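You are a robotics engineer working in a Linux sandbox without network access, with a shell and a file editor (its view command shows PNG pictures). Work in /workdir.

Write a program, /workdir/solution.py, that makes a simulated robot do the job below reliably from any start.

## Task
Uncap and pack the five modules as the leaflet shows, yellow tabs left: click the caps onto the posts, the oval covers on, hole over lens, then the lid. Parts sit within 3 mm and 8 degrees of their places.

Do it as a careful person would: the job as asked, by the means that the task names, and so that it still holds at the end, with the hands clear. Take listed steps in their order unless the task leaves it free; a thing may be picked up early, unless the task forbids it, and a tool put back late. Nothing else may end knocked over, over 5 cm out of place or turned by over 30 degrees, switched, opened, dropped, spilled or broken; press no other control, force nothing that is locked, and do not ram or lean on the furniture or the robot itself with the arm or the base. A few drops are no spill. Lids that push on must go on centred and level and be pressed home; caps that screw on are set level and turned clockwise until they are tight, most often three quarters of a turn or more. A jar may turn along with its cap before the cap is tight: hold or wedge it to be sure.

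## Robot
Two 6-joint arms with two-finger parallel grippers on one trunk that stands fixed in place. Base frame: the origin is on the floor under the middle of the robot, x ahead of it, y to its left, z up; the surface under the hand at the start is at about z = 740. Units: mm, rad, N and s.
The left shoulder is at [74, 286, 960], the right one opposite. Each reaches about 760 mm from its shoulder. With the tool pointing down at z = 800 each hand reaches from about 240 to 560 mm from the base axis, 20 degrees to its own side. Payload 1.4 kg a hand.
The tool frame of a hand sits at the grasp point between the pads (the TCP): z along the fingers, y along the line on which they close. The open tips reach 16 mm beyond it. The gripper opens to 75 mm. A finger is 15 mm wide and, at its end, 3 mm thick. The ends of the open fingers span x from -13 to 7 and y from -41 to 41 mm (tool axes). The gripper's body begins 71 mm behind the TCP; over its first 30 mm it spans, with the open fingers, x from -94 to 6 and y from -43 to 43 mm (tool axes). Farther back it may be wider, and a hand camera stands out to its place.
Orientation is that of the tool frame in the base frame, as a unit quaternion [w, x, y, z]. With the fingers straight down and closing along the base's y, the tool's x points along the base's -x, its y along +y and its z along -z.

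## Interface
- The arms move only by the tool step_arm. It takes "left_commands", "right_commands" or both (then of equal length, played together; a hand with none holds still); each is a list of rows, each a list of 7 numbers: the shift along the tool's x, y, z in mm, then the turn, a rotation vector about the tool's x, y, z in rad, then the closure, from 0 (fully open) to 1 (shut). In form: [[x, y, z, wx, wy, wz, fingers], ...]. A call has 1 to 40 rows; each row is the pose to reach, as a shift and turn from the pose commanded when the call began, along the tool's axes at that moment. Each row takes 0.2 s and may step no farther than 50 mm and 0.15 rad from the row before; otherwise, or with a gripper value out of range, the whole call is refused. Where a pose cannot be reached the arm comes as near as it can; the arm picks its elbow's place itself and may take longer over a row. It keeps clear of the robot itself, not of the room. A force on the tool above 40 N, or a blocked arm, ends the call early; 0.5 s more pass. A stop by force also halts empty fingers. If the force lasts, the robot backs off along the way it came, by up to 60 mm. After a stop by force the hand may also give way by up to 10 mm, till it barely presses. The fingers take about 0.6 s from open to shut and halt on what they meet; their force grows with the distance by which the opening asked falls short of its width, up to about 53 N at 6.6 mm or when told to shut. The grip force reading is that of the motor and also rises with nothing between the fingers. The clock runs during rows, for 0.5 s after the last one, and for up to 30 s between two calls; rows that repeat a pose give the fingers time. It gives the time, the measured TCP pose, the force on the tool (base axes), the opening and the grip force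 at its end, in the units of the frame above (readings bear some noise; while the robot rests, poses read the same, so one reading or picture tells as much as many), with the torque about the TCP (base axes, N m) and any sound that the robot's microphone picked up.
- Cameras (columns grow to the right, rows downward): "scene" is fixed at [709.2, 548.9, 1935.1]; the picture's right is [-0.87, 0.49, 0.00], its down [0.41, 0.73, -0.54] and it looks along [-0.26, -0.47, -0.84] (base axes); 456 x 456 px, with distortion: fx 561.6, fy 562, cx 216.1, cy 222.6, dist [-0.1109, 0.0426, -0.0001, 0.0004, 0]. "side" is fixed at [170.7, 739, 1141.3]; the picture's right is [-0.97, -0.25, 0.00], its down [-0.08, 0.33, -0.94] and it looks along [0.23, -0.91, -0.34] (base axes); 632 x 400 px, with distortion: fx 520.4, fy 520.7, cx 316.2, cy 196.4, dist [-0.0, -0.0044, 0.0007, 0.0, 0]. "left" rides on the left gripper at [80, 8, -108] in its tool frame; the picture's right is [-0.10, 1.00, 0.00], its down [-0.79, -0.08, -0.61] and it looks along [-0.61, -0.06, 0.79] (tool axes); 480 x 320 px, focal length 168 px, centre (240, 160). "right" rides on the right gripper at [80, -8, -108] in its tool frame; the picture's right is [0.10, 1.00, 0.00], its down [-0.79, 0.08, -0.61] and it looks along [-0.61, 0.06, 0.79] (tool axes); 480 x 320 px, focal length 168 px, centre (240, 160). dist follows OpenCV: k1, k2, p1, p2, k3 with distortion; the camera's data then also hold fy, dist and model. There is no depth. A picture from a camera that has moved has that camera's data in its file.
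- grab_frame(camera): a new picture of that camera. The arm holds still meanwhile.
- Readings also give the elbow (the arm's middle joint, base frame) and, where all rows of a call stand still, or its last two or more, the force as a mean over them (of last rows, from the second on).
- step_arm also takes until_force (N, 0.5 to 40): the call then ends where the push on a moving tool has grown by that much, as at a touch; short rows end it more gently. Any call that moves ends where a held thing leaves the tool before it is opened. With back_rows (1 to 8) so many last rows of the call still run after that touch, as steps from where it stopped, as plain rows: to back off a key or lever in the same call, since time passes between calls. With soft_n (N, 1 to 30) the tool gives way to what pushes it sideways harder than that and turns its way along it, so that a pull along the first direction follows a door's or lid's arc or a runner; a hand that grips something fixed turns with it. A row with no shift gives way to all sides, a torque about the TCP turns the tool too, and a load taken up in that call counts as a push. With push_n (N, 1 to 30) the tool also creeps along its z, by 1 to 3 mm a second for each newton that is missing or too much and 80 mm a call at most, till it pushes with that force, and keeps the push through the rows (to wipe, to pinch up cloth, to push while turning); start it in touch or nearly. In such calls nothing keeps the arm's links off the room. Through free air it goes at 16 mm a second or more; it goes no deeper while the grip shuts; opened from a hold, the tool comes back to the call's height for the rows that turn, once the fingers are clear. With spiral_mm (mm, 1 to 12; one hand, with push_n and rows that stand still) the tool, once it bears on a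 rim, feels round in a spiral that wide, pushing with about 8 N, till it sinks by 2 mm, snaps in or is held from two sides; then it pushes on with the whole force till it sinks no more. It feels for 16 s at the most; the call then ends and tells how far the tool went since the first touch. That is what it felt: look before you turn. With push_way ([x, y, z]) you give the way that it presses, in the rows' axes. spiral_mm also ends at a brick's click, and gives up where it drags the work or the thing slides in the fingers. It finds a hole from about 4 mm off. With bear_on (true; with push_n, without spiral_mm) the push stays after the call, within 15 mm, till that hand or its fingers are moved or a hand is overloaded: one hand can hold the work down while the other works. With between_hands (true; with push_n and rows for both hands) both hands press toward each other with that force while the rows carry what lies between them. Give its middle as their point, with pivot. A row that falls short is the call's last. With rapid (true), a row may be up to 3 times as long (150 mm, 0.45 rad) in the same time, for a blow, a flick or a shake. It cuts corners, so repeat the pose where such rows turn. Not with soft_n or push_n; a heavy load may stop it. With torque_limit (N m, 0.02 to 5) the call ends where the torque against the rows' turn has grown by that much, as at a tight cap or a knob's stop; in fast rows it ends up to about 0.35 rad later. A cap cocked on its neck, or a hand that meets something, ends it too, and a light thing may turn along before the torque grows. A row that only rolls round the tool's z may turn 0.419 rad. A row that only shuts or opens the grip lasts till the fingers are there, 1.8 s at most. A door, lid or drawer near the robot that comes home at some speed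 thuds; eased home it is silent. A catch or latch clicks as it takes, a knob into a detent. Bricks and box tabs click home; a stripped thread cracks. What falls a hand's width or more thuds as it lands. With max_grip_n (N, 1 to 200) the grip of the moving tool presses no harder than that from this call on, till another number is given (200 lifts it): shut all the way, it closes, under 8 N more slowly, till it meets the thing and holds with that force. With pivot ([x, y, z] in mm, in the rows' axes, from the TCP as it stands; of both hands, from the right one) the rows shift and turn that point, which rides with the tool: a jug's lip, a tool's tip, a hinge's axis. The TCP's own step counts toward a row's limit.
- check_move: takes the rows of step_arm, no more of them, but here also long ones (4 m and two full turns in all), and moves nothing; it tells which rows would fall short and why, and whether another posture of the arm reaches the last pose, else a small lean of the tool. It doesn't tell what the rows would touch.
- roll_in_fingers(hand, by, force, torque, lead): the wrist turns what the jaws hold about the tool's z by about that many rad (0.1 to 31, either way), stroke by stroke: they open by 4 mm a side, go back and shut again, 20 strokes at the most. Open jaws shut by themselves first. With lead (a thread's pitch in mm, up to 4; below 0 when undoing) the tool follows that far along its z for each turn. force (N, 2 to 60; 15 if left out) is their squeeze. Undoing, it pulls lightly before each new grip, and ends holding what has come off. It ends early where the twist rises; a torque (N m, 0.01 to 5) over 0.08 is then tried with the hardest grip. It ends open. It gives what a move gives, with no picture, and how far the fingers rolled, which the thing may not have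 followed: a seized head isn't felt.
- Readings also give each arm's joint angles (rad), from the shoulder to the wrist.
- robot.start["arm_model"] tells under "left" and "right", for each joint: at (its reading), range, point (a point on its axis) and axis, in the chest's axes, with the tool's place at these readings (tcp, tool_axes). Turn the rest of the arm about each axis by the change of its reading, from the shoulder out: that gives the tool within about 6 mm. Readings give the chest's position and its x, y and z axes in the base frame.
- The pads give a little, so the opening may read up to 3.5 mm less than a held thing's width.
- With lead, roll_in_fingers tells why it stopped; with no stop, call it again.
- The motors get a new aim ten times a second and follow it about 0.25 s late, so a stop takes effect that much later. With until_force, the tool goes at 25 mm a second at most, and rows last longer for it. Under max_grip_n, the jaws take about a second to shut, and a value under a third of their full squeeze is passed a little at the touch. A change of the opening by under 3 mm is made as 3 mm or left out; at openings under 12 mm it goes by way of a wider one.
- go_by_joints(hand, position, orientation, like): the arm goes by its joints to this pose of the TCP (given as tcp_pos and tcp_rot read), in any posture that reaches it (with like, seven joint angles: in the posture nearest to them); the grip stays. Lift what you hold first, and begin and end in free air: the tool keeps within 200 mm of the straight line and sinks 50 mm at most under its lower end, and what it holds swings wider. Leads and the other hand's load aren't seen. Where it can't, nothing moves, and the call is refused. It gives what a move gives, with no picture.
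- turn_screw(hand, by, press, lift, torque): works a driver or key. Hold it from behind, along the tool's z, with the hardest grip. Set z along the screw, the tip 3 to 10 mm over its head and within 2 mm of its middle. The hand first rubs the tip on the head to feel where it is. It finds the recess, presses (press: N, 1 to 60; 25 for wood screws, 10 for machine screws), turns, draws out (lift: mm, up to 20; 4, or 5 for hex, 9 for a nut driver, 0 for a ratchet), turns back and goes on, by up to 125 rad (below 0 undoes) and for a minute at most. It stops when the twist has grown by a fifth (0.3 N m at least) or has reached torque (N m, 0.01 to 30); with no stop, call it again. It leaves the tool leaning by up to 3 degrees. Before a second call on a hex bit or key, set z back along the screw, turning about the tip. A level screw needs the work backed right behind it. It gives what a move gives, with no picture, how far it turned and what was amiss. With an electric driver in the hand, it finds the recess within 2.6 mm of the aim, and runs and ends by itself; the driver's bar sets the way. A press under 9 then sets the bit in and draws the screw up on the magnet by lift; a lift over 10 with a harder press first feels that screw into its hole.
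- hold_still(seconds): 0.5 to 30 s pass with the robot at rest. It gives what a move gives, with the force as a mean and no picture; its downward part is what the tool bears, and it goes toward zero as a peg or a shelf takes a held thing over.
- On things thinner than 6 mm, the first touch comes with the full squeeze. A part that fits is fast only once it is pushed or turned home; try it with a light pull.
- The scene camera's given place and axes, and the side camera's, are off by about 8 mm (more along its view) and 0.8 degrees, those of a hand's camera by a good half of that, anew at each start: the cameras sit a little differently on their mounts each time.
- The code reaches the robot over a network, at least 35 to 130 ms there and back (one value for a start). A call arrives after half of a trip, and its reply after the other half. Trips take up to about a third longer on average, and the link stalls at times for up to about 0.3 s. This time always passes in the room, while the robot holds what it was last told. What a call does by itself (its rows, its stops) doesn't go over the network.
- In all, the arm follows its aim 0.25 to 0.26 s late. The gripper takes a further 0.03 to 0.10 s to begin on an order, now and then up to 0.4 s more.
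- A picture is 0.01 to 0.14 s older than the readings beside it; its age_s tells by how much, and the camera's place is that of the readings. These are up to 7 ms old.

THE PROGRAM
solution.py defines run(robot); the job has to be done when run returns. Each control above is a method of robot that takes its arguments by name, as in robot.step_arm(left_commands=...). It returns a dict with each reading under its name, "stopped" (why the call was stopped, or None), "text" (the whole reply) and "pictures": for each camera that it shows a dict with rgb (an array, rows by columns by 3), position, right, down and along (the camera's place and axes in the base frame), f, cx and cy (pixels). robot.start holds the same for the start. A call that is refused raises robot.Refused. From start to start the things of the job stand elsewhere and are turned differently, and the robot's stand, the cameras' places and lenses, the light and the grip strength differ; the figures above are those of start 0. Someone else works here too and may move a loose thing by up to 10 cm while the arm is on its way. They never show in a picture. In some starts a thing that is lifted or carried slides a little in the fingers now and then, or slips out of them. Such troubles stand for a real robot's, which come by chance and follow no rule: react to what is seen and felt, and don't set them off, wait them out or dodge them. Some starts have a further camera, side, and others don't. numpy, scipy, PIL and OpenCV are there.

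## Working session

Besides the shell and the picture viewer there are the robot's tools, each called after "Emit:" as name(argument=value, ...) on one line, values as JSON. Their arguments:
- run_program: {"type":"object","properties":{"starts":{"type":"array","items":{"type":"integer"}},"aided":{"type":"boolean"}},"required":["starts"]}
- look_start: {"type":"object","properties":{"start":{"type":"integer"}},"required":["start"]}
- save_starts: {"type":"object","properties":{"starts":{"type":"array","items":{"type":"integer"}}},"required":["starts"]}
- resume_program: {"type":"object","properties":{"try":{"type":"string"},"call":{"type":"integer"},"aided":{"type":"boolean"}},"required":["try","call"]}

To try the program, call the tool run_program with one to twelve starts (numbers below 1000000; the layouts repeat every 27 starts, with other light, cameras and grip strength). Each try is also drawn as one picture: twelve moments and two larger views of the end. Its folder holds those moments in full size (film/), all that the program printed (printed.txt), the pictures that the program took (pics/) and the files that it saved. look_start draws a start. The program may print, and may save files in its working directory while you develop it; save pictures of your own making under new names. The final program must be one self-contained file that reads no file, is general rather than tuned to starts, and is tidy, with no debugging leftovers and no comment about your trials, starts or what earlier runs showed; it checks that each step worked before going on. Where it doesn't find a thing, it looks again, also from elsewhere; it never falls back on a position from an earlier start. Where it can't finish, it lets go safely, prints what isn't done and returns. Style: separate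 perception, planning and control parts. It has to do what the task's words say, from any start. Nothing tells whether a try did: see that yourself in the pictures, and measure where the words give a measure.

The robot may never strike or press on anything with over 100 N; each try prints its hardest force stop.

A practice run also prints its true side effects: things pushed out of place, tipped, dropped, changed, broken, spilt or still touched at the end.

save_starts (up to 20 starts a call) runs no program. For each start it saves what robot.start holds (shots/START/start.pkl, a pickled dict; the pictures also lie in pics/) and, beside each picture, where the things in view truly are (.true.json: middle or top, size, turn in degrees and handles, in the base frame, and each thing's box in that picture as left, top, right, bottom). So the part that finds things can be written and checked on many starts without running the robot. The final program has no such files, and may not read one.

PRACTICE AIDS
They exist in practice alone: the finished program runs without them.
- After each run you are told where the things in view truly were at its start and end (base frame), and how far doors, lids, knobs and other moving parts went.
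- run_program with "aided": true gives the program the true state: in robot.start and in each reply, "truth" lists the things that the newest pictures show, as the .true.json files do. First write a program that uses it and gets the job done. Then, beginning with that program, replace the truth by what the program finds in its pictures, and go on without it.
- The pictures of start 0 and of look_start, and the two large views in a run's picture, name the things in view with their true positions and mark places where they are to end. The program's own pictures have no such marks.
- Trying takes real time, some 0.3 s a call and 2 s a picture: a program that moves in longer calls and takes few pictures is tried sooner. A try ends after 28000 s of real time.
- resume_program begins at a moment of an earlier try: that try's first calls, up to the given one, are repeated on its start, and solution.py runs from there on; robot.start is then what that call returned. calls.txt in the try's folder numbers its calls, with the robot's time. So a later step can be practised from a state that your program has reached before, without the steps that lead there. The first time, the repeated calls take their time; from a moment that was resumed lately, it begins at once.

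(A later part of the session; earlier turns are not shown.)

```bash
cd /workdir && cat src/g_skills.py | tail -n +331
```

```text
        if thing.place[2] < goal[2, 3] + 7:
            return True
        self.scene.strangers.append(Block(goal, thing.kind.size[0] + 12, thing.kind.size[1] + 12, 20))
        self.move(arm, raised(arm.tool, 20), 30, 0)
        return False

    def set_down(self, arm, goal):
        """Leave the load on this spot, or on another if that is taken."""
        thing = arm.load
        self.stand_by(self.planner.other(arm))
        goals = (self.planner.parking(arm) if attempt else goal for attempt in range(4))
        goal = next((goal for goal in goals if self.lower_onto(arm, goal)), None)
        if goal is None:
            raise Trouble(f"there is no free spot for the {thing.kind.name}")
        self.let_go(arm)
        thing.pose, thing.propped = flat_pose(*thing.place[:2], goal[2, 3], yaw_of(thing.pose)), False
        self.move(arm, raised(arm.tool, 40))
        self.recognise(arm, thing)

    def lay_down(self, arm):
        """Get rid of the load, whichever way up it is held, close over a free spot."""
        self.stand_by(self.planner.other(arm))
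        tool, spots = arm.station(0.0, 330, 900), self.planner.free_spots(arm.load)[0][:, :3, 3]
        spot = spots[np.linalg.norm(spots - tool[:3, 3], axis=1).argmin()]
        tool = pose(spot, tool[:3, :3])
        tool = raised(tool, spot[2] - self.planner.lowest(arm, tool) - 6)
        self.travel(arm, tool)
        self.let_go(arm)
        self.move(arm, raised(arm.tool, 40))

    def find_foot(self, arm, spot):
        """Stand the load on a known floor for a moment: one camera cannot tell how deep in the fingers it sits."""
        thing = arm.load
        self.travel(arm, self.holding(arm, spot, 12))
        self.check_load(arm)
        self.move(arm, self.holding(arm, spot, -6), 15)
        ray = thing.place - self.look(arm).eye
        error = ray * (spot[2, 3] - thing.place[2]) / ray[2]
        dbg('    foot', error, 'tips %.1f' % (hand_points(arm.tool, arm.width)[:, 2].min() - spot[2, 3]), arm.force)  # DEV
        if np.linalg.norm(error) < 6:
            arm.load_pose = inverse(arm.tool) @ shifted(thing.pose, error)
        self.move(arm, raised(arm.tool, 26), 40, 0)

    def take_aim(self, arm, goal, aside, below):
        """Hold the load square, where a dip will take it into the mouth of its seat; gives that mouth.

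        A module below it is loose in its pocket, so its place is taken from every new picture.
        """
        kind, seating, mouth = arm.load.kind, SEATINGS[arm.load.kind], goal
        tilt, gap = hook(kind, inverse(arm.load_pose)), 6.0 if kind is COVER else 4.5
        for attempt in range(7):
            shot = self.check_load(arm)
            if below:
                tracked = track_tab(shot, below.pose)
                below.pose = below.pose if tracked is None else tracked
                goal = raised(below.pose, COVER_ON_MODULE)
            mouth, point = raised(goal, seating.entry) @ pose([*(aside * seating.leeway), 0]), arm.load_pose[:3, 3]
            start = self.holding(arm, shifted(mouth, -gap * arm.downward(point)) @ tilt)
            if not arm.reaches(start):
                raise Trouble(f"the {arm.side} hand cannot hold the {kind.name} square to its seat")
            if np.linalg.norm((start - arm.tool)[:3, 3]) > 4.5:
                self.move(arm, raised(start, 1), 30)
                continue
            square = arm.settle(start, 1.0, 4, (0.12, 0.12, 0.12, *np.repeat(seating.squareness, (2, 1))))
            if arm.aim_dip(point, mouth, gap, seating.leeway) and (square or attempt > 3):
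                break
        return mouth

    def work_in(self, arm, goal, below=None):
        """Dip the load gently into its seat, or a little beside that if it does not go in, and push it down."""
        thing, seating, clicks = arm.load, SEATINGS[arm.load.kind], self.link.clicks
        for attempt, aside in enumerate(FEELING):
            if attempt == 0 or below and attempt % 3 == 0:
                if below:
                    self.check_seat(arm, below)
                over = raised(below.pose, COVER_ON_MODULE) if below else goal
                self.travel(arm, self.holding(arm, over @ hook(thing.kind, inverse(arm.load_pose)), seating.entry + 18))
            n = _logged.n  # DEV
            mouth = self.take_aim(arm, goal, aside, below)
            checkpoint(self, arm=arm.side, goal=goal) if not aside.any() else 0  # DEV
            arm.dip(arm.load_pose[:3, 3], mouth[2, 3] - (5.5 if thing.kind is COVER else 4.0))
            if self.link.clicks > clicks:
                return
            self.check_load(arm)
            dbg('    DIP', thing.kind.name, aside, 'calls', _logged.n - n, (pose_step(inverse(mouth) @ thing.pose) / [1, 1, 1, DEG, DEG, DEG]).round(1), '%.1f' % (thing.footing - mouth[2, 3]), pair(thing.place) if below else '')  # DEV
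            if thing.footing < mouth[2, 3] - seating.inside and self.push_in(arm, goal):
                return
            self.move(arm, raised(arm.tool, max(mouth[2, 3] - thing.place[2], 0) + 6), 20)
        raise Trouble(f"the {thing.kind.name} finds no way into its seat")

    def push_in(self, arm, goal):
        """Take the load the rest of the way; true if it clicks or is seen to be down."""
        thing, force, clicks = arm.load, SEATINGS[arm.load.kind].push, self.link.clicks
        self.move(arm, self.holding(arm, goal, -1), 12)
        if self.link.clicks == clicks:
            self.push(arm, -force * UP, thing.place, (0.3, 0.5, 0.7, 0.85, 1.0) if force > 5 else (1.0,))
        self.relax(arm)
        try:
            self.check_load(arm)
        except Trouble:
            if self.link.clicks == clicks:
                raise
        dbg('    DOWN', thing.kind.name, (pose_step(inverse(goal) @ thing.pose) / [1, 1, 1, DEG, DEG, DEG]).round(1), '%.1f' % (thing.footing - goal[2, 3]), self.link.clicks - clicks)  # DEV
        return self.link.clicks > clicks or thing.footing < goal[2, 3] + 0.45 * SEATINGS[thing.kind].entry

    def centre(self, arm, goal):
        """Hold a covered module just clear in the middle of its pocket: let go under a push, it would flick round."""
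        with contextlib.suppress(Trouble):
            for _ in range(3):
                arm.settle(self.holding(arm, goal, 1.0), 0.9, 5)
                self.check_load(arm)
                dbg('    centred', (pose_step(inverse(goal) @ arm.load.pose) / [1, 1, 1, DEG, DEG, DEG]).round(1))  # DEV
                if np.linalg.norm((arm.load.place - goal[:3, 3])[:2]) < 1.3 and abs(yaw_of(inverse(goal) @ arm.load.pose)) < 2 * DEG:
                    return

    def measure_lid(self, arm):
        """See exactly how the clear lid sits in the fingers: it shows best before a red tray."""
        for tool in self.planner.over_tray(arm):
            self.travel(arm, tool)
            self.feel_load(arm)
            frame = gauge_lid(self.look(arm), arm.load.pose)
            if frame is not None:
                dbg('    gauged', pose_step(inverse(arm.load.pose) @ frame) / [1, 1, 1, DEG, DEG, DEG])  # DEV
                arm.load_pose = inverse(arm.tool) @ frame
                return

    def hover(self, arm, goal, height):
        """Hold the lid exactly over its seat, where there is but a millimetre of play."""
        self.travel(arm, self.holding(arm, goal, height + 32))
        self.look(arm)
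        self.move(arm, self.holding(arm, goal, height + 1), 20)
        for _ in range(5):
            self.look(arm)
            if arm.settle(self.holding(arm, goal, height), 0.45, 8, (1, 1, 0.3, 20, 20, 70)):
                break
        self.feel_load(arm)
        self.carry_along()
        dbg('    hovers', pose_step(inverse(goal) @ arm.load.pose) / [1, 1, 1, DEG, DEG, DEG])  # DEV
        checkpoint(self, arm=arm.side, goal=goal)  # DEV

    def press_home(self, thing, wipe=0):
        """Press on the top of a thing with the shut finger tips; true if it clicked.

        With wipe (1 or -1) the tips first draw it lightly to and fro along its length, for it to drop into place.
        """
        plan, top = self.planner.press(thing), thing.level
        if plan.arm is None:
            raise Trouble(f"no hand can press the {thing.kind.name} home")
        arm, clicks, point = plan.arm, self.link.clicks, apply(top, thing.kind.height * UP)
        self.stand_by(self.planner.other(arm))
        arm.closure = 1.0
        self.travel(arm, raised(top @ plan.grasp.grips, 14))
        self.look(arm)
        self.move(arm, top @ plan.grasp.grips, 20)
        light = 6.0 * abs(wipe)
        for change in [-light * UP] + [wipe * sideways * top[:3, 0] for sideways in (6.0, -14.0, 8.0)] if wipe else ():
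            self.push(arm, change, point, (0.5, 1.0))
        if self.link.clicks == clicks:
            self.push(arm, (light - SEATINGS[thing.kind].push) * UP, point)
        self.relax(arm)
        self.move(arm, raised(arm.tool, 25), 60, 0)
        return self.link.clicks > clicks

    # ---- from hand to hand

    def join(self, holder, kind, shape, squeeze):
        """Let the other hand take hold of the holder's load from the far side, where it shows this shape."""
        thing, taker = holder.load, self.planner.other(holder)
        place, grasp = self.planner.meeting(holder, Grasps.facing(kind, inverse(holder.load_pose)))
        side = -np.sign(grasp.grips[2, 2])
        dbg('  meeting', place[:3, 3], place[:3, 2])  # DEV
        self.travel(holder, place @ inverse(holder.load_pose))
        self.check_load(holder)
        seen = Thing(kind, thing.pose)
        seen.doubt([4, 4, 3, 0.01, 0.01, 0.2])

        def waiting(behind, aside=0.0):
            return seen.pose @ pose(behind * side * UP + aside) @ grasp.grips

        def see(reach, turns=(0.0,)):
            before = seen.pose
            if not seen.refine(self.look(taker, True), reach, turns, shape):
                raise Trouble(f"the {taker.side} hand does not see the {thing.kind.name} in the other")
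            grasp.grips = flat_pose(0, 0, 0, -yaw_of(inverse(before) @ seen.pose)) @ grasp.grips
            dbg('    taker sees', pose_step(inverse(thing.pose) @ seen.pose) / [1, 1, 1, DEG, DEG, DEG], np.sqrt(np.diag(seen.covariance))[:3])  # DEV

        taker.closure = 1 - grasp.openings / Arm.OPEN
        self.travel(taker, waiting(45))
        with self.backing_off(taker):
            see(12, np.arange(0, np.pi, 10 * DEG) if shape is CONTACTS else [0.0])
            corner = min(apply(grasp.grips, [TIP_CORNER, TIP_CORNER * [-1, 1, 1]]), key=lambda corner: side * corner[2])
            overlap, centred = side * ((0.0 if side < 0 else kind.height) - corner[2]), corner * [-1, -1, 0]
            self.move(taker, waiting(overlap + 10, centred))
            see(3)

            in_holder = inverse(holder.tool) @ seen.pose
            taker.set_width(12)
            self.move(taker, waiting(overlap - 7, centred), 20)
            gap = side * (inverse(holder.tool @ in_holder) @ taker.tool - grasp.grips)[2, 3] - overlap
            dbg('    touch: gap %.1f' % gap, 'holder moved', (holder.tool @ in_holder - seen.pose)[:3, 3], taker.force, holder.force)  # DEV
            in_holder = in_holder @ pose(side * gap * UP)
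            seen.pose = holder.tool @ in_holder
            self.move(taker, waiting(overlap + 8, centred), 40, 0)
            taker.set_width(grasp.openings)

            seen.pose = holder.tool @ in_holder
            seen.doubt([2, 2, 0.3, 0.005, 0.005, 0.03])
            see(3)
            self.move(taker, waiting(0), 25)
            taker.settle(waiting(0), 1.0)
            self.feel_load(holder)
            self.close_on(taker, seen, squeeze)
        return seen

    @contextlib.contextmanager
    def backing_off(self, arm):
        """If anything goes wrong near the other hand, this one draws back the way it came."""
        try:
            yield
        except Trouble:
            self.draw_back(arm, -arm.tool[:3, 2])
            raise

    def draw_back(self, arm, way, distance=45.0):
        self.move(arm, shifted(arm.tool, distance * way), 50, 0)

    def pull_apart(self, holder, taker):
        """Draw the holder's part off the taker's, along the axis of the latter."""
        axis, before = taker.load.pose[:3, 2], holder.tool - taker.tool
        popped = self.push(holder, 50 * axis, holder.load.place, (0.11, 0.22, 0.33, 0.45, 0.6, 0.8, 1.0))
        if not popped and ((holder.tool - taker.tool - before)[:3, 3] @ axis < 12 or taker.width < 18):
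            self.relax(holder)
            self.let_go(taker, 8)
            self.draw_back(taker, -axis)
            raise Trouble("the cap does not come off")
        self.draw_back(holder, axis)

    def hand_back(self, giver):
        """Pass a module that is held from below to the other hand, in the postures in which they met."""
        module, taker = giver.load, self.planner.other(giver)
        give, take = (arm.tool_at(*self.met[arm.side]) for arm in (giver, taker))
        place = give @ giver.load_pose
        axis = place[:3, 2]
        take = place @ self.planner.square_grip(taker, MODULE, place, inverse(place) @ take)
        taker.closure = 1 - 48 / Arm.OPEN
        self.stand_by(taker)
        self.travel(giver, shifted(give, -20 * axis), 0)
        self.move(giver, give)
        giver.settle(give)
        self.feel_load(giver)
        self.travel(taker, shifted(take, 60 * axis))
        with self.backing_off(taker):
            self.move(taker, shifted(take, 20 * axis), 50)
            taker.settle(shifted(take, 20 * axis), 1.5, 4)
            before = module.pose
            module.find_front(self.look(taker, True))
            giver.load_pose = giver.load_pose @ inverse(before) @ module.pose
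            self.close_on_head(taker, module, take, axis)
        self.let_go(giver, 8)
        self.draw_back(giver, -axis)
        self.stand_by(giver)
        return taker

    def close_on_head(self, arm, module, grip, axis):
        """Take a module by its head; where the fingers meet its wider base, they try again farther out."""
        for out in (1.0, 3.0, 5.0, 7.0, 9.0, -2.0):
            self.move(arm, shifted(grip, out * axis), 25)
            arm.settle(shifted(grip, out * axis), 1.0, 5)
            self.carry_along()
            with contextlib.suppress(Trouble):
                self.close_on(arm, module, MODULE.squeeze)
                height = CAPPED.low + 0.5 if out == 1 else MODULE.low    # that of the tips: after a miss they are just above the base
                arm.load_pose = arm.load_pose @ pose((apply(inverse(arm.load_pose), TIP_CORNER)[2] - height) * UP)
                return
        raise Trouble("the fingers do not close on the module's head")
```

```bash
cd /workdir && cat src/h_job.py; cat src/z_dev.py; cat e21.py; cat e26.py
```

```text
# ======================================================================================
# The job
# ======================================================================================

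class Job(Hands):
    """The steps of the leaflet, one after the other, each tried again if it goes wrong."""

    STEPS = {BLISTER: "the blister in its nest", CAP: "caps on the posts", MODULE: "modules in the pockets",
             COVER: "covers on the modules", LID: "the lid on the blister"}
    SOURCES = {CAP: (CAP, CAPPED)}
    SWEEP = {"left": [(300, 180), (300, 400), (470, 400), (470, 180)],
             "right": [(250, -50), (230, -250), (230, -420), (400, -450), (400, -250), (580, -400), (580, -150)]}
    OUTSKIRTS = {"left": [(620, 350), (430, 30)], "right": [(680, -200), (680, -450), (520, -560)]}
    PATIENCE = 10       # the mishaps that are put up with in one step of the leaflet

    def __init__(self, robot):
        super().__init__(robot)
        self.sweeps, self.disturbed = 0, False
        self.survey_due, self.leads = True, []      # whether something has to be looked for, and where things were lost

    # ---- getting to know the bench

    def prepare(self):
        """Find the plate, and learn the errors of cameras and arms."""
        pictures, shots = dict(self.link.reading["pictures"]), []
        for attempt in range(4):
            for arm in self.arms:
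                mount, share = find_mount(pictures[arm.side], arm.read_pose)
                arm.mount = mount if share > 0.6 or arm.mount is None else arm.mount
                dbg('  mount %.2f' % share)  # DEV
            self.scene.plate = guess_plate([Shot(picture) for picture in pictures.values()])
            if self.scene.plate is not None:
                self.calibration.start_over(self.scene.plate)
                shots = []
                for arm in (self.right, self.left):
                    self.stand_by(self.planner.other(arm))
                    shots.append(self.calibrate(arm))
                if min(map(len, shots)) >= 3:
                    self.calibration.fix_plate()
                    self.scene.find_leaflet(sum(shots, [])[::3])
                    return
            for arm in self.arms:
                self.travel(arm, arm.station(0.25 * attempt - 0.2, 270, 930))
            pictures = {camera: self.link.picture(camera) for camera in pictures}
        self.scene.plate = None
        raise Trouble("the plate with the posts is not to be found")

    def sweep(self):
        """Shots of the whole bench, each time from other places."""
        aside, shots = 50 * bool(self.sweeps) * np.array([np.cos(2.4 * self.sweeps), np.sin(2.4 * self.sweeps)]), []
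        for arm in self.arms:
            self.stand_by(self.planner.other(arm))
            arm.closure = 0.0
            for target in self.SWEEP[arm.side] + (self.OUTSKIRTS[arm.side] if self.sweeps else []):
                if self.view(arm, np.array([*(target + aside), TABLE_Z]), 270 - 30 * (self.sweeps % 2)):
                    shots.append(self.look(arm))
        self.sweeps += 1
        return shots

    def look_around(self, place):
        """Shots of one place from several sides."""
        arm, shots = min(self.arms, key=lambda arm: np.linalg.norm((place - arm.chain.base)[:2])), []
        self.stand_by(self.planner.other(arm))
        arm.closure = 0.0
        target = np.array([max(place[0], 240), place[1], TABLE_Z])
        for turn, lean in ((0, 20), (45, 10), (-45, 10), (0, -5)):
            if any(self.view(arm, target, distance, turn * DEG, lean * DEG, off * DEG) for distance, off in ((220, 25), (270, 10))):
                shots.append(self.look(arm))
        return shots

    def seek(self, place):
        self.survey_due, self.disturbed, self.leads = True, True, self.leads + [place]

    def survey(self):
        """Look for what is missing: first where it was lost, then over the whole bench."""
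        scene, self.survey_due, self.scene.strangers = self.scene, False, []
        for lead in self.leads[-2:] + [None] * 2:
            shots = self.sweep() if lead is None else self.look_around(lead)
            if not shots:
                continue
            if lead is None and len(scene.trays) < len(TRAY_SIZES):
                scene.find_trays(shots)
            scene.confirm(shots)
            for kind in (BLISTER, LID):
                if kind in scene.missing():
                    scene.find_long(shots, kind, lead)
            if MODULE in scene.missing():
                scene.find_in_pockets(shots)
            kinds = [kind for kind in scene.missing() if kind in (SMALL_KINDS if self.disturbed else (CAPPED, COVER))]
            scene.find_small(shots, [posture for kind in kinds for posture in (kind.postures if self.disturbed else [kind])])
            for thing in scene.things: show(self, 'survey', thing) if thing.seat is None else 0  # DEV
            if not scene.missing():
                self.leads = []
                return

    # ---- seats

    def free_seats(self, kind):
        seats = [seat for seat in range(1 if kind.long else 5) if not self.scene.seated(kind, seat)]
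        return [seat for seat in seats if kind is not COVER or self.scene.seated(MODULE, seat)]

    def unfastened(self, kind):
        return [thing for thing in self.scene.things if thing.kind is kind and thing.seat is not None and not thing.home]

    def best_seat(self, thing):
        """The free seat that is easiest to fill with this thing."""
        takings, seats = self.planner.takings(thing), self.free_seats(thing.kind)
        costs = [min(self.planner.direct(thing, self.scene.seat_pose(thing.kind, seat), takings).cost, 9) for seat in seats]
        return seats[int(np.argmin(costs))]

    def bring(self, thing):
        """Take the thing and carry it to a seat, or to a free spot from where that is easier."""
        if thing.kind is MODULE and len(self.free_seats(MODULE)) == len(POCKETS):
            self.check_seat(self.right, self.scene.seated(BLISTER, 0))
        seat = self.best_seat(thing)
        self.deliver(self.take(thing, lambda thing: self.planner.carry(thing, self.scene.seat_pose(thing.kind, seat))), seat)

    def deliver(self, arm, seat):
        thing = arm.load
        plan = self.planner.carry(thing, self.scene.seat_pose(thing.kind, seat))
        dbg('  deliver', thing.kind.name, seat, 'cost %.1f' % plan.cost, plan.final)  # DEV
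        if plan.final and thing.kind is LID:
            self.close_pack(arm, plan.goal)
        elif plan.final:
            self.seat(arm, seat, plan.goal)
        else:
            self.set_down(arm, self.planner.parking(arm) if plan.goal is None else plan.goal)

    def seat(self, arm, seat, goal):
        """Put the load into its seat, press it home and see that it is there."""
        thing, kind, clicks = arm.load, arm.load.kind, self.link.clicks
        spot = self.planner.touch_spot(arm, goal) if kind is COVER else None
        if spot is not None:
            self.find_foot(arm, spot)
        self.work_in(arm, goal, self.scene.seated(MODULE, seat) if kind is COVER else None)
        if kind is COVER and self.link.clicks > clicks:
            self.centre(arm, goal)
        self.let_go(arm)
        thing.pose, thing.seat, thing.home = self.scene.seat_pose(kind, seat), seat, self.link.clicks > clicks
        self.move(arm, raised(arm.tool, 25), 60, 0)
        thing.home = self.link.clicks > clicks
        checkpoint(self, arm=arm.side)  # DEV
        if kind in (BLISTER, MODULE):
            self.check_seat(arm, thing)
            thing.home = True

    def close_pack(self, arm, goal):
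        """Let the lid slip over the blister by its own weight."""
        lid, seating, clicks = arm.load, SEATINGS[LID], self.link.clicks
        self.measure_lid(arm)
        self.hover(arm, goal, seating.entry + 2.0)
        self.let_go(arm)
        lid.pose, lid.seat = goal, 0
        self.move(arm, raised(arm.tool, 30), 60, 0)
        if self.link.clicks > clicks:       # it has snapped on as it fell, so a press will not be heard
            lid.home = True
            self.press_home(lid)

    def fasten(self, thing):
        """Press a thing that lies in its seat until it clicks; if it will not, it has to be put in anew."""
        thing.presses += 1
        thing.home = self.press_home(thing, (-1, 0, 1)[thing.presses % 3] * (thing.kind is LID))
        if not thing.home and thing.presses % 3 == 0:
            if thing.kind is not COVER:
                thing.seat, thing.propped = None, thing.kind.long
                raise Trouble(f"the {thing.kind.name} does not click home")
            self.check_seat(self.planner.press(thing).arm, thing)
            thing.home = True

    # ---- the steps

    def uncap(self, capped):
        """Pull the cap off between the hands, click it onto a post, and put the bare module by."""
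        clicks = self.link.clicks
        holder = self.grip(capped, self.planner.lift)
        taker = self.planner.other(holder)
        if self.link.clicks < clicks and self.leaves_module(holder):
            cap = self.note_uncapped(holder)
            self.check_load(holder, fresh=True)
            return self.deliver(holder, self.best_seat(cap))
        module = self.join(self.lift(holder), MODULE, CONTACTS, 40)
        self.met = {arm.side: (arm.q, arm.slack) for arm in self.arms}
        self.pull_apart(holder, taker)
        self.scene.things.append(module)
        cap = self.note_uncapped(holder)
        self.stand_by(taker)
        self.check_load(holder, fresh=True)
        self.deliver(holder, self.best_seat(cap))
        self.put_by(self.hand_back(taker))

    def leaves_module(self, holder):
        """Lift a cap that the squeeze alone has popped off; true if its module is seen to stay behind."""
        frame, views = holder.load.level, self.planner.side_views(holder, holder.tool, behind=True)
        self.move(holder, raised(holder.tool, 22), 30)
        for tool in views[:3]:
            self.travel(holder, tool)
            module = self.scene.identify([self.look(holder).masked([holder.load.hull], 3)], frame, (MODULE,), 12)
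            dbg('    left behind', module and module.score)  # DEV
            if module:
                self.scene.things.append(module)
                return True
        return False

    def note_uncapped(self, holder):
        """From now on this hand holds a cap alone; gives that cap."""
        self.scene.forget(holder.load)
        holder.load, holder.load_pose = Thing(CAP, holder.load.pose), holder.load_pose @ pose(CAP_ON_MODULE * UP)
        self.scene.things.append(holder.load)
        return holder.load

    def put_by(self, arm):
        """Set a bare module down where it is handy for the pocket that will be its own."""
        seats = self.free_seats(MODULE)
        self.put_near(arm, self.scene.seat_pose(MODULE, seats[(len(self.scene.loose(MODULE)) - 1) % len(seats)]))

    def put_near(self, arm, frame):
        plan = self.planner.relay(arm.load, frame, self.planner.takings(arm.load))
        self.set_down(arm, self.planner.parking(arm) if plan.goal is None else plan.goal)

    def turn_over(self, overturned):
        """Pass a cap or a cover that lies upside down to the other hand, which sets it down the right way up."""
        giver, kind = self.take(overturned, self.planner.lift), overturned.kind
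        overturned.kind, giver.load_pose = kind.upright, giver.load_pose @ kind.rest
        try:
            thing = self.join(giver, kind.upright, COVER_RING if kind.upright is COVER else CAP_DISC, 30)
        finally:
            overturned.kind, giver.load_pose = kind, giver.load_pose @ inverse(kind.rest)
        self.scene.forget(overturned)
        self.scene.things.append(thing)
        self.let_go(giver, 8)
        self.draw_back(giver, -thing.pose[:3, 2])
        self.stand_by(giver)
        taker = self.planner.other(giver)
        self.set_down(taker, self.planner.parking(taker))

    def stand_up(self, thing):
        """Take a toppled thing, tip it back as far as the hand allows, and let it settle on its foot."""
        arm = self.grip(thing, self.planner.lift)
        self.move(arm, raised(arm.tool, 22), 50)
        angle = righting(inverse(arm.load_pose))
        if angle < min(thing.kind.tipped - 45 * DEG, 60 * DEG):
            self.put_near(arm, arm.station(0.0, 380, TABLE_Z))
            raise Trouble(f"the {thing.kind.name} needs another grip to be stood up")
        goal = self.planner.parking(arm, angle)
        self.travel(arm, self.holding(arm, goal, 25))
        self.feel_load(arm)
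        self.move(arm, self.holding(arm, goal, -5), 20)
        self.let_go(arm, 8)
        self.move(arm, raised(arm.tool, 40))
        self.scene.forget(thing)
        self.seek(thing.place)

    def handling(self, kind):
        if kind.upright is not kind:
            return self.stand_up if kind in TOPPLED else self.turn_over
        return self.uncap if kind is CAPPED else self.bring

    def clear_away(self, thing):
        arm = self.take(thing, self.planner.lift)
        self.set_down(arm, self.planner.parking(arm))

    def advance(self, kind):
        """Do one piece of work toward filling the seats of this kind."""
        strays = [thing for thing in self.scene.strays() if thing.failures < 3]
        things = strays or self.scene.loose(*self.SOURCES.get(kind, (kind,)))
        if self.survey_due:
            return self.survey()
        if self.unfastened(kind):
            return self.fasten(self.unfastened(kind)[0])
        if not things:
            self.survey_due = self.disturbed = True
            raise Trouble(f"no {kind.name} is in sight")
        thing = min(things, key=lambda thing: (thing.failures, thing.kind is not kind, self.planner.lift(thing).cost))
        try:
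            (self.clear_away if strays and thing.kind not in TOPPLED else self.handling(thing.kind))(thing)
        except MISHAPS:
            thing.failures, thing.kinds = thing.failures + 1, self.scene.lookalikes(thing.kind)
            raise

    def recover(self, trouble):
        """Get both hands free again, with what they hold set down."""
        for _ in range(5):
            dbg('TROUBLE', trouble); checkpoint(self)  # DEV
            if isinstance(trouble, Lost):
                self.scene.forget(trouble.thing)
                self.seek(trouble.thing.place)
            try:
                for arm in self.arms:
                    self.rise(arm)
                    self.feel_load(arm)
                for arm in sorted(self.arms, key=lambda arm: arm.from_below):
                    if arm.from_below:
                        self.put_by(self.hand_back(arm))
                    elif arm.load:
                        self.set_down(arm, self.planner.parking(arm))
                return
            except MISHAPS as another:
                dbg('' if isinstance(another, Trouble) else 'CRASH ' + __import__('traceback').format_exc())  # DEV
                trouble = another
        raise trouble

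    def undone(self):
        counts = {kind: sum(thing.kind is kind and thing.home for thing in self.scene.things) for kind in self.STEPS}
        return [text if kind.long else f"{5 - counts[kind]} {text}" for kind, text in self.STEPS.items()
                if counts[kind] < (1 if kind.long else 5)]

    def next_step(self, mishaps):
        """The first step of the leaflet that is still open and can be worked on, or None."""
        steps = [BLISTER] if self.free_seats(BLISTER) else [kind for kind in self.STEPS if self.free_seats(kind) or self.unfastened(kind)]
        return next((kind for kind in steps if mishaps[kind] <= self.PATIENCE and (kind is not LID or len(steps) == 1)), None)

    def work(self):
        mishaps = collections.Counter()
        for _ in range(160):
            kind = self.next_step(mishaps)
            if kind is None:
                return
            try:
                self.advance(kind)
                checkpoint(self)  # DEV
            except MISHAPS as trouble:
                dbg('' if isinstance(trouble, Trouble) else 'CRASH ' + __import__('traceback').format_exc())  # DEV
                mishaps[kind] += 1
                self.recover(trouble)

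    def finish(self):
        """Leave nothing in the fingers, take the hands clear, and tell what is not done."""
        for arm in self.arms:
            with contextlib.suppress(*MISHAPS):
                if arm.load:
                    self.lay_down(arm)
        for arm in self.arms:
            with contextlib.suppress(*MISHAPS):
                self.stand_by(arm)
        print("Not done: " + ", ".join(self.undone()) if self.undone() else "All five modules are packed.")


def run(robot):
    job = Job(robot)
    try:
        job.prepare()
        job.work()
    except MISHAPS as trouble:
        print(f"Giving up: {trouble}.")
    finally:
        job.finish()


import pickle, time
np.set_printoptions(precision=2, suppress=True, linewidth=170)
import collections as _c
LOG = _c.deque(maxlen=1); _log = open('log.pks', 'wb'); _fits = open('fits.pks', 'wb')
def _packed(e):
    r = e['reply']
    if not r.get('pictures'): return e
    return {**e, 'reply': {**r, 'pictures': {k: {**p, 'rgb': cv2.imencode('.png', p['rgb'], [cv2.IMWRITE_PNG_COMPRESSION, 1])[1].tobytes()} for k, p in r['pictures'].items()}}}
_out = open('dev.txt', 'w')
def dbg(*a): print(*a, file=_out, flush=True)
_call = Link.call
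def _logged(self, name, **k):
    r = _call(self, name, **k); _logged.n += 1
    LOG.append(dict(n=_logged.n, name=name, args=k, reply=r, arms={a.side: dict(tool=a.tool, mount=a.mount, q=a.q.copy(), aim=a.aim_q.copy(), width=a.width) for a in self.arms}, plate=self.arms[0].calibration.plate() if self.arms else None))
    pickle.dump(_packed(LOG[-1]), _log)
    extra = [l for l in r['text'].split('\n') if not l.startswith(('left_', 'right_', 'chest', 'time_s', 'taken', 'left joints', 'right joints', 'truth'))]
    if extra or r['stopped']: dbg('   #', _logged.n, name, r['stopped'], extra)
    return r
_logged.n = 0
Link.call = _logged
_TRUE = {'blister': 'blister strip', 'cap': 'round transport', 'capped module': 'sample', 'module': 'sample', 'cover': 'oval', 'overturned cover': 'oval', 'lid': 'blister lid'}
def show(hands, label, thing, arm=None):
    T = [t for t in LOG[-1]['reply'].get('truth', []) if t['name'].startswith(_TRUE.get(thing.kind.upright.name, '?'))]
    if arm: hands.carry_along()
    text = ''
    if T:
        mid = apply(thing.pose @ thing.kind.rest, [0, 0, {'blister': 6, 'lid': 9.75, 'cap': 5.4, 'cover': 5.15}.get(thing.kind.upright.name, 10)])
        t = min(T, key=lambda t: np.linalg.norm(mid - t['centre']))
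        text = 'err %s yaw %.1f' % ((mid - t['centre']).round(1), wrap(yaw_of(thing.pose) - t.get('yaw', 0) * DEG, thing.kind.period or 1e-9) / DEG)
    dbg('   ', _logged.n, label, thing.kind.name, thing.place.round(1), 'yaw %.0f' % (yaw_of(thing.pose) / DEG), text, 'front %.2f' % thing.front if thing.kind in (MODULE, COVER) else '')
def _kind(name, k=0): return [p for v in (CAP, CAPPED, MODULE, COVER, BLISTER, LID) for p in v.postures if p.name == name][k]
Kind.__reduce__ = lambda self: (_kind, (self.name, [p for p in self.postures if p.name == self.name].index(self)))
def checkpoint(job, **v):
    link = job.link; robot, link.robot = link.robot, None
    pickle.dump((job, v), open('ck%d.pkl' % _logged.n, 'wb')); link.robot = robot; dbg('checkpoint', _logged.n, 'cpu %.0f' % time.process_time())
def restore(robot, run, n):
    import glob
    job, v = pickle.load(open(glob.glob(f'/workdir/runs/{run}*/ck{n}.pkl')[0], 'rb'))
    job.link.robot = robot; _logged.n = n
    return job
import sys as _sys, types as _types
_m = _types.ModuleType('sol'); _sys.modules['sol'] = _m
for _k, _v in list(globals().items()):
    if isinstance(_v, type) and _v.__module__ == __name__: _v.__module__ = 'sol'; setattr(_m, _k, _v)
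_kind.__module__ = 'sol'; _m._kind = _kind
_fit = fit_shape
def fit_shape(shot, shape, start, spread, expected=None, *a, **k):
    f = _fit(shot, shape, start, spread, expected, *a, **k)
    if _sys._getframe(1).f_code.co_name not in ('identify', 'find_mount'):
        pickle.dump(dict(n=_logged.n, camera=shot.camera, hidden=np.packbits(shot.hidden), shape=shape, start=start, spread=spread, expected=expected, pose=f.pose, share=f.share, matched=f.matched, by=_sys._getframe(1).f_code.co_name), _fits)
    return f
def save_log():
    _log.flush(); _fits.flush()
def load_ck(robot, run, n):
    job, v = pickle.load(open(f'/workdir/runs/{run}/ck{n}.pkl', 'rb'))
    job.link.robot = robot; _logged.n = n; job.__dict__.setdefault('disturbed', False)
    return job, v
def pair(near):
    T = LOG[-1]['reply'].get('truth', [])
    c, m = (min((t for t in T if t['name'].startswith(name)), key=lambda t: np.linalg.norm(t['centre'] - near), default=None) for name in ('oval', 'sample'))
    return '?' if not c or not m else 'true %s yaw %d %d tilt %s %s mod %s' % (np.subtract(c['centre'], m['centre']).astype(int), c['yaw'], m['yaw'], c['tilt'], m['tilt'], np.array(m['centre'], int))
import traceback, os
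def only(job, kind, n=1):
    for _ in range(12):
        if not (job.free_seats(kind) or job.unfastened(kind)) or n == 0: return
        try: job.advance(kind); checkpoint(job)
        except Trouble as t: n -= 1; job.recover(t)
def guarded(f):
    try: f()
    except Exception: dbg(traceback.format_exc()); print('EXC', traceback.format_exc()[-200:])
    finally: save_log()
def run(robot):
    job = Job(robot); start = int(os.getcwd().split('start')[-1].split('_')[0])
    def body():
        job.prepare(); checkpoint(job)
        if 270 <= start < 540: only(job, BLISTER, 3); only(job, LID, 1)
        else: job.work()
        job.finish(); print('calls', _logged.n, 'cpu %.0f' % time.process_time())
    guarded(body)
import traceback, os
def guarded(f):
    try: f()
    except Exception: dbg(traceback.format_exc()); print('EXC', traceback.format_exc()[-200:])
    finally: save_log()
def run(robot):
    job, v = load_ck(robot, '052_start557', 314)
    def body():
        job.recover(Trouble('resumed'))
        mishaps = 0
        while (job.free_seats(CAP) or job.unfastened(CAP) or any(t.kind in TOPPLED for t in job.scene.things) or job.scene.missing()) and mishaps < 5 and _logged.n < 900:
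            try: job.advance(CAP if job.free_seats(CAP) else MODULE); checkpoint(job)
            except Trouble as t: mishaps += 1; job.recover(t)
        job.finish(); print('calls', _logged.n, 'cpu %.0f' % time.process_time())
    guarded(body)
```

```bash
cd /workdir && cat src/b_shapes.py
```

```text
# ======================================================================================
# Shapes of the things, each in its own frame with z = 0 at its foot
# ======================================================================================

GREY, BLUE, VALUE, RED, GOLD, TINT = range(6)     # the picture channel in which an outline shows best
DARK, BRIGHT, EITHER = 1, -1, 0                   # how the inside of an outline compares with the outside


def rounded_box(half_x, half_y, radius, spacing, centre=(0.0, 0.0)):
    """Points and outward normals, anticlockwise round a box with round corners."""
    points, normals = [], []
    for k in range(4):
        turn = rotation([0, 0, k * np.pi / 2])[:2, :2]
        a, b = ((half_x, half_y), (half_y, half_x))[k % 2]
        count = int(round(2 * (b - radius) / spacing))
        for y in (b - radius) * ((2 * np.arange(count) + 1) / max(count, 1) - 1):
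            points.append(turn @ [a, y])
            normals.append(turn[:, 0])
        count = int(round(radius * np.pi / 2 / spacing))
        for angle in (np.arange(count) + 0.5) / max(count, 1) * np.pi / 2:
            normal = np.array([np.cos(angle), np.sin(angle)])
            points.append(turn @ ([a - radius, b - radius] + radius * normal))
            normals.append(turn @ normal)
    return np.array(points) + centre, np.array(normals)


def circle(radius, spacing, centre=(0.0, 0.0)):
    return rounded_box(radius, radius, radius, spacing, centre)


def polygon(corners, spacing):
    points, normals = [], []
    for a, b in zip(np.array(corners), np.roll(corners, -1, axis=0)):
        length = np.linalg.norm(b - a)
        count = max(1, int(round(length / spacing)))
        points += [a + (b - a) * (k + 0.5) / count for k in range(count)]
        normals += [np.array([b[1] - a[1], a[0] - b[0]]) / length] * count
    return np.array(points), np.array(normals)


def short_sides(half_x, half_y):
    """Points and outward normals on the two short sides of a long box."""
    ys = span(half_y, 2)
    return grid([-half_x, half_x], ys), grid([-1, 1], 0 * ys)


def stack(line, rings):
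    """The points of a closed line at several heights; rings are pairs of inset and height."""
    xy, normals = line
    return np.array([np.column_stack([xy - inset * normals, np.full(len(xy), height)]) for inset, height in rings])


def box_corners(low, high):
    return np.array(list(itertools.product(*zip(low, high))), float)


class Part:
    """Anything that shows edges: edges(eye) gives their points, tangents, channels and polarities."""

    channel, polarity = VALUE, DARK

    def edges(self, eye):
        points, tangents = self.outline(eye)
        return points, tangents, np.full(len(points), self.channel), np.full(len(points), self.polarity)


class Rim(Part):
    """The outline of a low prism, seen from above; with far_side, only that of its top."""

    def __init__(self, line, low, high, channel, polarity, far_side=False):
        (self.xy, self.normal), self.low, self.high = line, low, high
        self.channel, self.polarity, self.far_side = channel, polarity, far_side
        self.corners = stack(line, [(0, low), (0, high)]).reshape(-1, 3)

    def outline(self, eye):
        far = ((self.xy - eye[:2]) * self.normal).sum(1) > 0
        points = np.column_stack([self.xy, np.where(far, self.high, self.low)])
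        keep = far | (not self.far_side)
        return points[keep], np.cross(UP, np.column_stack([self.normal, 0 * far]))[keep]


class Mark(Rim):
    """A flat outline, which shows only on the side that it faces."""

    def __init__(self, line, height, channel, polarity, facing=1):
        super().__init__(line, height, height, channel, polarity)
        self.facing = facing

    def outline(self, eye):
        points, tangents = super().outline(eye)
        keep = self.facing * (eye[2] - self.high) > 0.25 * np.linalg.norm(points - eye, axis=1)
        return points[keep], self.facing * tangents[keep]


class Solid(Part):
    """A convex body; its outline is the hull of its corners as seen from the eye."""

    def __init__(self, corners, count=44, channel=VALUE, polarity=DARK):
        self.corners, self.count = np.reshape(corners, (-1, 3)), count
        self.channel, self.polarity = channel, polarity

    def flatten(self, eye, points):
        ahead = self.corners.mean(0) - eye
        right = np.cross(ahead, [0.31, 0.53, 0.79])
        axes = np.array([right, np.cross(right, ahead), ahead])
        local = (points - eye) @ (axes / np.linalg.norm(axes, axis=1, keepdims=True)).T
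        return (np.linalg.norm(ahead) * local[:, :2] / np.maximum(local[:, 2:], 5.0)).astype(np.float32)

    def outline(self, eye):
        flat = self.flatten(eye, self.corners)
        order = cv2.convexHull(flat, returnPoints=False)[:, 0]
        order = np.r_[order, order[0]]
        way = np.r_[0, np.cumsum(np.linalg.norm(np.diff(flat[order], axis=0), axis=1))]
        places = np.interp((np.arange(self.count) + 0.5) / self.count * way[-1], way, np.arange(len(way)))
        a, b = self.corners[order[places.astype(int)]], self.corners[order[places.astype(int) + 1]]
        return a + (b - a) * (places % 1)[:, None], (b - a) / np.linalg.norm(b - a, axis=1, keepdims=True)

    def overlaps(self, eye, points, margin=0.8):
        hull = cv2.convexHull(self.flatten(eye, self.corners))
        return np.array([cv2.pointPolygonTest(hull, (float(x), float(y)), True) > -margin
                         for x, y in self.flatten(eye, points)], bool)


class Sunk(Solid):
    """A body in a pocket. The pocket is dark, so the outline shows only against the flange."""

    def __init__(self, corners, flange):
        super().__init__(corners, 70)
        self.flange = flange

    def outline(self, eye):
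        points, tangents = super().outline(eye)
        behind = eye + (points - eye) * (eye[2] - self.flange) / (eye[2] - points[:, 2:])
        keep = (Block(np.eye(4), POCKET_HALF, POCKET_HALF, 40, 8.2).distance(behind + UP) > 1.5) & (points[:, 2] > self.flange)
        return points[keep], tangents[keep]


class Shape:
    """Parts that belong together; of several solids, only the common outline counts."""

    def __init__(self, *parts):
        self.parts = parts
        self.corners = np.vstack([part.corners for part in parts])

    def edges(self, eye):
        solids = [part for part in self.parts if isinstance(part, Solid)]
        found = []
        for part in self.parts:
            edges = part.edges(eye)
            for other in solids if part in solids else ():
                if other is not part:
                    free = ~other.overlaps(eye, edges[0])
                    edges = [values[free] for values in edges]
            found.append(edges)
        return [np.concatenate(values) for values in zip(*found)]


class Placed:
    """A shape at a pose within another frame."""

    def __init__(self, shape, frame):
        self.shape, self.frame = shape, frame
        self.corners = apply(frame, shape.corners)

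    def edges(self, eye):
        points, tangents, channel, polarity = self.shape.edges(apply(inverse(self.frame), eye))
        return apply(self.frame, points), tangents @ self.frame[:3, :3].T, channel, polarity


class Fingers(Part):
    """The outline of both fingers in the tool frame, as the hand's own camera sees it."""

    OUTER = np.column_stack([np.full(11, 6.0),
                             [1.99, 3.64, 5.01, 6.43, 7.54, 9.93, 12.47, 14.97, 17.06, 19.15, 20.83],
                             [16.6, 10.1, 2.1, -5.9, -11.9, -17.9, -23.9, -29.9, -34.9, -39.9, -43.9]])
    INNER = np.array([(2.12, -0.39, 16.1), (-9.08, -0.12, 10.1), (-17.67, 0.23, 2.1), (-24.58, 0.59, -5.9),
                      (-32.8, 1.04, -15.9), (-40.98, 1.49, -25.9)])
    TIP = np.array([5.0, 1.2, 16.2])

    def __init__(self, width):
        self.width = width

    def outline(self, eye):
        points, tangents = [], []
        for side in (-1, 1):
            for line, sense in ((self.OUTER, -side), (self.INNER, side)):
                line = (line + [0, self.width / 2, 0]) * [1, side, 1]
                for a, b in zip(line[:-1], line[1:]):
                    points += [a + (b - a) * (k + 0.5) / 4 for k in range(4)]
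                    tangents += [sense * (b - a) / np.linalg.norm(b - a)] * 4
            points.append((self.TIP + [0, self.width / 2, 0]) * [1, side, 1])
            tangents.append([0.0, -1.0, 0.0])
        return np.array(points), np.array(tangents)


def gripper_hulls(width):
    """Convex pieces of the gripper, in the tool frame, for a given opening."""
    tip = [(6.6, 0, 16), (6.6, 2, 16), (-7, 0, 16), (-7, 2, 16)]
    middle = [(6.6, 0, -13), (6.6, 7.2, -13), (-28, 0, -13), (-28, 4, -13)]
    root = [(6.6, 0, -70), (6.6, 23, -70), (6.6, 22, -48), (-94, 0, -66), (-94, 12, -70), (-52, 0, -45)]
    hulls = [(np.array(piece, float) + [0, width / 2, 0]) * [1, side, 1]
             for side in (-1, 1) for piece in (tip + middle, middle + root)]
    half = max(45.0, width / 2 + 23)
    return hulls + [box_corners((-94, -half, -100), (6.6, half, -63))]


class Block:
    """An upright box with round corners, as an obstacle."""

    def __init__(self, frame, half_x, half_y, height, radius=0.0):
        self.centre = frame @ pose([0, 0, height / 2])
        self.half, self.radius = np.array([half_x, half_y, height / 2]), radius

    @property
    def corners(self):
        return apply(self.centre, box_corners(-self.half, self.half))

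    def distance(self, points):
        beyond = np.abs((points - self.centre[:3, 3]) @ self.centre[:3, :3]) - self.half
        flat = beyond[..., :2] + self.radius
        sideways = np.linalg.norm(np.maximum(flat, 0), axis=-1) + np.minimum(flat.max(-1), 0) - self.radius
        upward = beyond[..., 2]
        return np.hypot(np.maximum(sideways, 0), np.maximum(upward, 0)) + np.minimum(np.maximum(sideways, upward), 0)


class Hollowed(Block):
    """A block with others cut out of it."""

    def __init__(self, block, hollows):
        self.block, self.hollows = block, hollows

    def distance(self, points):
        return np.max([self.block.distance(points)] + [-hollow.distance(points) for hollow in self.hollows], axis=0)


class Kind:
    """A sort of thing: how it looks, how big it is, and where and how hard it is gripped."""

    def __init__(self, name, shape, size, height, period, low, squeeze, waist=None, steepest=46, seated=None):
        self.name, self.shape, self.height = name, shape, height
        self.seated = seated or shape   # how it looks in its seat
        self.size = size                # half length, half width and corner radius of its footprint
        self.waist = waist or size      # the same where the pads take it
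        self.period = period            # the turn after which it looks the same, 0 if it is round
        self.low = low                  # the height of the finger tips' lowest corner
        self.squeeze = squeeze
        self.steepest = steepest * DEG  # how far the fingers may lean
        self.long = size[0] > 50
        self.oval = self.waist[0] < self.waist[1]
        self.corners = box_corners((-size[0], -size[1], 0), (size[0], size[1], height))
        self.thinnest = 2 * min(self.waist[:2])
        self.upright, self.rest = self, np.eye(4)       # what it is when it stands, and the pose of that in its own frame
        self.tipped, self.postures = 0.0, [self]

    def fallen(self, angle, pivot, low, roll=0, squeeze=15, marks=(), parts=None):
        """The same thing, tipped over about the y axis; it is gripped round the point of its own axis at the pivot's height."""
        rest = pose(axes=rotation([0, angle * DEG, 0])) @ flat_pose(0, 0, -pivot, roll * DEG)
        rest = raised(rest, -apply(rest, self.shape.corners)[:, 2].min())
        shape = Placed(Shape(*(parts or self.shape.parts), *marks), rest)
        *half, height = np.abs(shape.corners).max(0)
        if angle == 180:
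            kind = Kind("overturned " + self.name, shape, self.size, height, np.pi * (self.oval or bool(marks)), low, squeeze)
        else:
            kind = Kind("lying " + self.name, shape, (*half, 0.0), height, TURN, low, squeeze)
        kind.upright, kind.rest, kind.tipped, kind.postures = self, rest, angle * DEG, self.postures
        kind.thinnest = min(self.thinnest, self.height)
        self.postures.append(kind)
        return kind

    def width(self, grips):
        """Its width between the pads, for poses of the tool in its frame."""
        above, below = (2 * (np.abs(grips[..., :2, 1]) @ [half_x - radius, half_y - radius] + radius)
                        for half_x, half_y, radius in (self.waist, self.size))
        return np.where(grips[..., 2, 2] < 0, above, below)

    def askew(self, grips):
        """The angle by which an oval thing turns between the pads, till its flat sides lie against them."""
        return self.oval * (grips[..., 2, 2] < 0) * wrap(np.arctan2(grips[..., 1, 1], grips[..., 0, 1]), np.pi)

    def squared(self, grips):
        """The grips as they will be once the thing has settled between the pads."""
        if self.long:
            turn = np.cross(grips[..., :3, 1] * np.sign(grips[..., 1:2, 1]), [0, 1, 0])
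            return pose(grips[..., :3, 3], rotation(turn) @ grips[..., :3, :3])
        return pose(axes=rotation(-self.askew(grips)[..., None] * UP)) @ grips


TABLE_Z = 740.0
TURN = 2 * np.pi
HALF_TURN = flat_pose(0, 0, 0, np.pi)

BENCH = np.array([(-275.0, -500.0), (330.0, 520.0)])    # the clear part of the table, from the plate that is fixed on it
PLATE_TOP, POST_PITCH, POCKET_PITCH, POCKET_HALF = 10.0, 45.0, 33.6, 14.8
NEST = flat_pose(-75.0, 0, PLATE_TOP, np.pi / 2)
POSTS = [pose([0, POST_PITCH * k, PLATE_TOP]) for k in range(-2, 3)]
POST_HEIGHT, CAP_ON_POST, CAP_ON_MODULE = 17.9, 11.7, 11.0
POCKET_FLOOR, COVER_ON_MODULE, LID_ON_BLISTER = 1.0, 12.0, 5.5
BRACKET_CORNERS = np.array([(-22.5, 71), (-17.62, 71), (-17.62, 85.02), (17.62, 85.02),
                            (17.62, 71), (22.5, 71), (22.5, 89.9), (-22.5, 89.9)])
BRACKETS = Shape(*[Rim(polygon(side * BRACKET_CORNERS + NEST[:2, 3], 5.0), PLATE_TOP, PLATE_TOP + 5, GREY, DARK)
                   for side in (-1, 1)])
PLATE_RIM = Rim(rounded_box(67.64, 118.62, 0, 12.0, (-41.25, 0)), 0, PLATE_TOP, GREY, BRIGHT, far_side=True)
POST = Solid(stack(circle(12.62, 1.6), [(4.1, 17.85), (1.88, 15.6), (0, 9.1), (0, 0)]), 30, BLUE)
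BARE_PLATE = Shape(PLATE_RIM, BRACKETS, *[Placed(POST, frame) for frame in POSTS])

CAP_BODY = stack(circle(12.29, 1.6), [(2.54, 10.6), (0.23, 6.4), (0, 5.0), (0, 0)])
CAP_DISC = Mark(circle(6.79, 2.0), 10.6, GREY, BRIGHT)
CAPPED_BODY = stack(circle(12.75, 1.6), [(2.75, 21.6), (0.44, 17.4), (0, 0)])
MODULE_BASE = stack(circle(12.5, 1.6), [(1.1, 10.5), (0, 7.8), (0, 0)])
MODULE_HEAD = Solid(stack(rounded_box(6.66, 10.3, 6.66, 1.6), [(0, 19.75), (0, 9)]))
CONTACTS = Mark(rounded_box(5.65, 3.08, 0, 1.4), 0, GOLD, BRIGHT, facing=-1)
TAB = np.array([-12.3, -4.4, 8.5])
COVER_BODY = Solid(stack(rounded_box(8.55, 12.55, 8.55, 1.6), [(1.0, 10.3), (0, 8.8), (0, 0)]))
COVER_RING = Mark(circle(4.41, 1.4, (0, -1.45)), 10.3, GREY, BRIGHT)
FLANGE = Mark(rounded_box(89.3, 21.95, 0, 6.0), 12, GREY, BRIGHT)
POCKETS = [flat_pose(POCKET_PITCH * k, 0, POCKET_FLOOR, np.pi) for k in range(-2, 3)]
POCKET_RIMS = [Mark(rounded_box(POCKET_HALF, POCKET_HALF, 8.2, 4.0, frame[:2, 3]), 12, GREY, DARK) for frame in POCKETS]

ROUND = (12.4, 12.4, 12.4)
CAP = Kind("cap", Shape(Solid(CAP_BODY), CAP_DISC), ROUND, 10.6, 0, 1.0, 35, steepest=31)
CAPPED = Kind("capped module", Shape(Solid(CAPPED_BODY), Mark(circle(6.89, 2.0), 21.6, GREY, BRIGHT)), ROUND, 21.6, 0, 12.5, 35,
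              steepest=31)
MODULE = Kind("module", Shape(Solid(MODULE_BASE), MODULE_HEAD), ROUND, 19.75, TURN, 12.0, 20, waist=(7.0, 10.6, 7.0),
              seated=Sunk(MODULE_HEAD.corners, 11.0))
COVER = Kind("cover", Shape(COVER_BODY, COVER_RING), (8.55, 12.55, 8.55), 10.3, TURN, 2.5, 45, steepest=53,
             seated=Shape(Sunk(COVER_BODY.corners, -1.0), COVER_RING))
OVERTURNED_CAP, OVERTURNED_COVER = CAP.fallen(180, 0, 4.0, squeeze=20), COVER.fallen(180, 0, 4.0, squeeze=30)
TOPPLED = (CAP.fallen(90, 4, 5.0), COVER.fallen(90, 5, 2.5),
           CAPPED.fallen(90, 6, 5.0, parts=[Solid(MODULE_BASE), Solid(CAP_BODY + CAP_ON_MODULE * UP), CAPPED.shape.parts[1]]),
           *(MODULE.fallen(angle, 5, 5.0, roll) for angle, roll in ((90, 0), (90, 45), (90, 90), (90, 135), (105, 90), (122, 0))),
           CAPPED.fallen(180, 0, 12.0, marks=[CONTACTS]), MODULE.fallen(180, 0, 11.0, marks=[CONTACTS]))
TWO_FACED = {CAP: (OVERTURNED_CAP, 0.06), COVER: (OVERTURNED_COVER, 0.28)}  # these are overturned if their mark is fainter
BLISTER = Kind("blister", Shape(FLANGE, *POCKET_RIMS), (89.3, 21.95, 0.0), 12.0, np.pi, 5.5, 15, steepest=36)
LID = Kind("lid", Mark(rounded_box(91.5, 24.0, 0, 4.0), 19.2, GREY, BRIGHT), (92.0, 24.4, 0.0), 19.2, np.pi, 4.0, 20,
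           steepest=36, seated=Mark(rounded_box(91.5, 24.0, 0, 4.0), 19.2, GREY, EITHER))
LID_ENDS = Mark(short_sides(91.5, 20), 19.2, GREY, BRIGHT)
LID_LEDGE = Shape(Mark(short_sides(85.7, 16), 5.5, TINT, BRIGHT), Mark(short_sides(90.15, 16), 5.5, TINT, DARK))
LID_OVER_TRAY = Shape(Solid(stack(rounded_box(92.0, 24.4, 2.0, 1.5), [(1.75, 19.2), (0.45, 18.6), (0, 10), (0, -0.5)]), 160, TINT),
                      LID_LEDGE, Mark((grid(span(80, 8), [-18.5, 18.5]), grid(np.zeros(21), [-1, 1])), 5.5, TINT, BRIGHT))

TRAY_SIZES, TRAY_RIM, TRAY_FLOOR, TRAY_HEIGHT = [(119.5, 109.5), (119.5, 69.5)], 10.5, 8.0, 13.0
LEAFLET_HALF, LEAFLET_SLANT = 211.5, 303.0
LEAFLET_FACE = pose(axes=rotation([0, -60 * DEG, 0])) @ pose([LEAFLET_SLANT / 2, 0, 0])
LEAFLET = Placed(Mark(rounded_box(LEAFLET_SLANT / 2, LEAFLET_HALF, 0, 18.0), 0, GREY, BRIGHT), LEAFLET_FACE)
```

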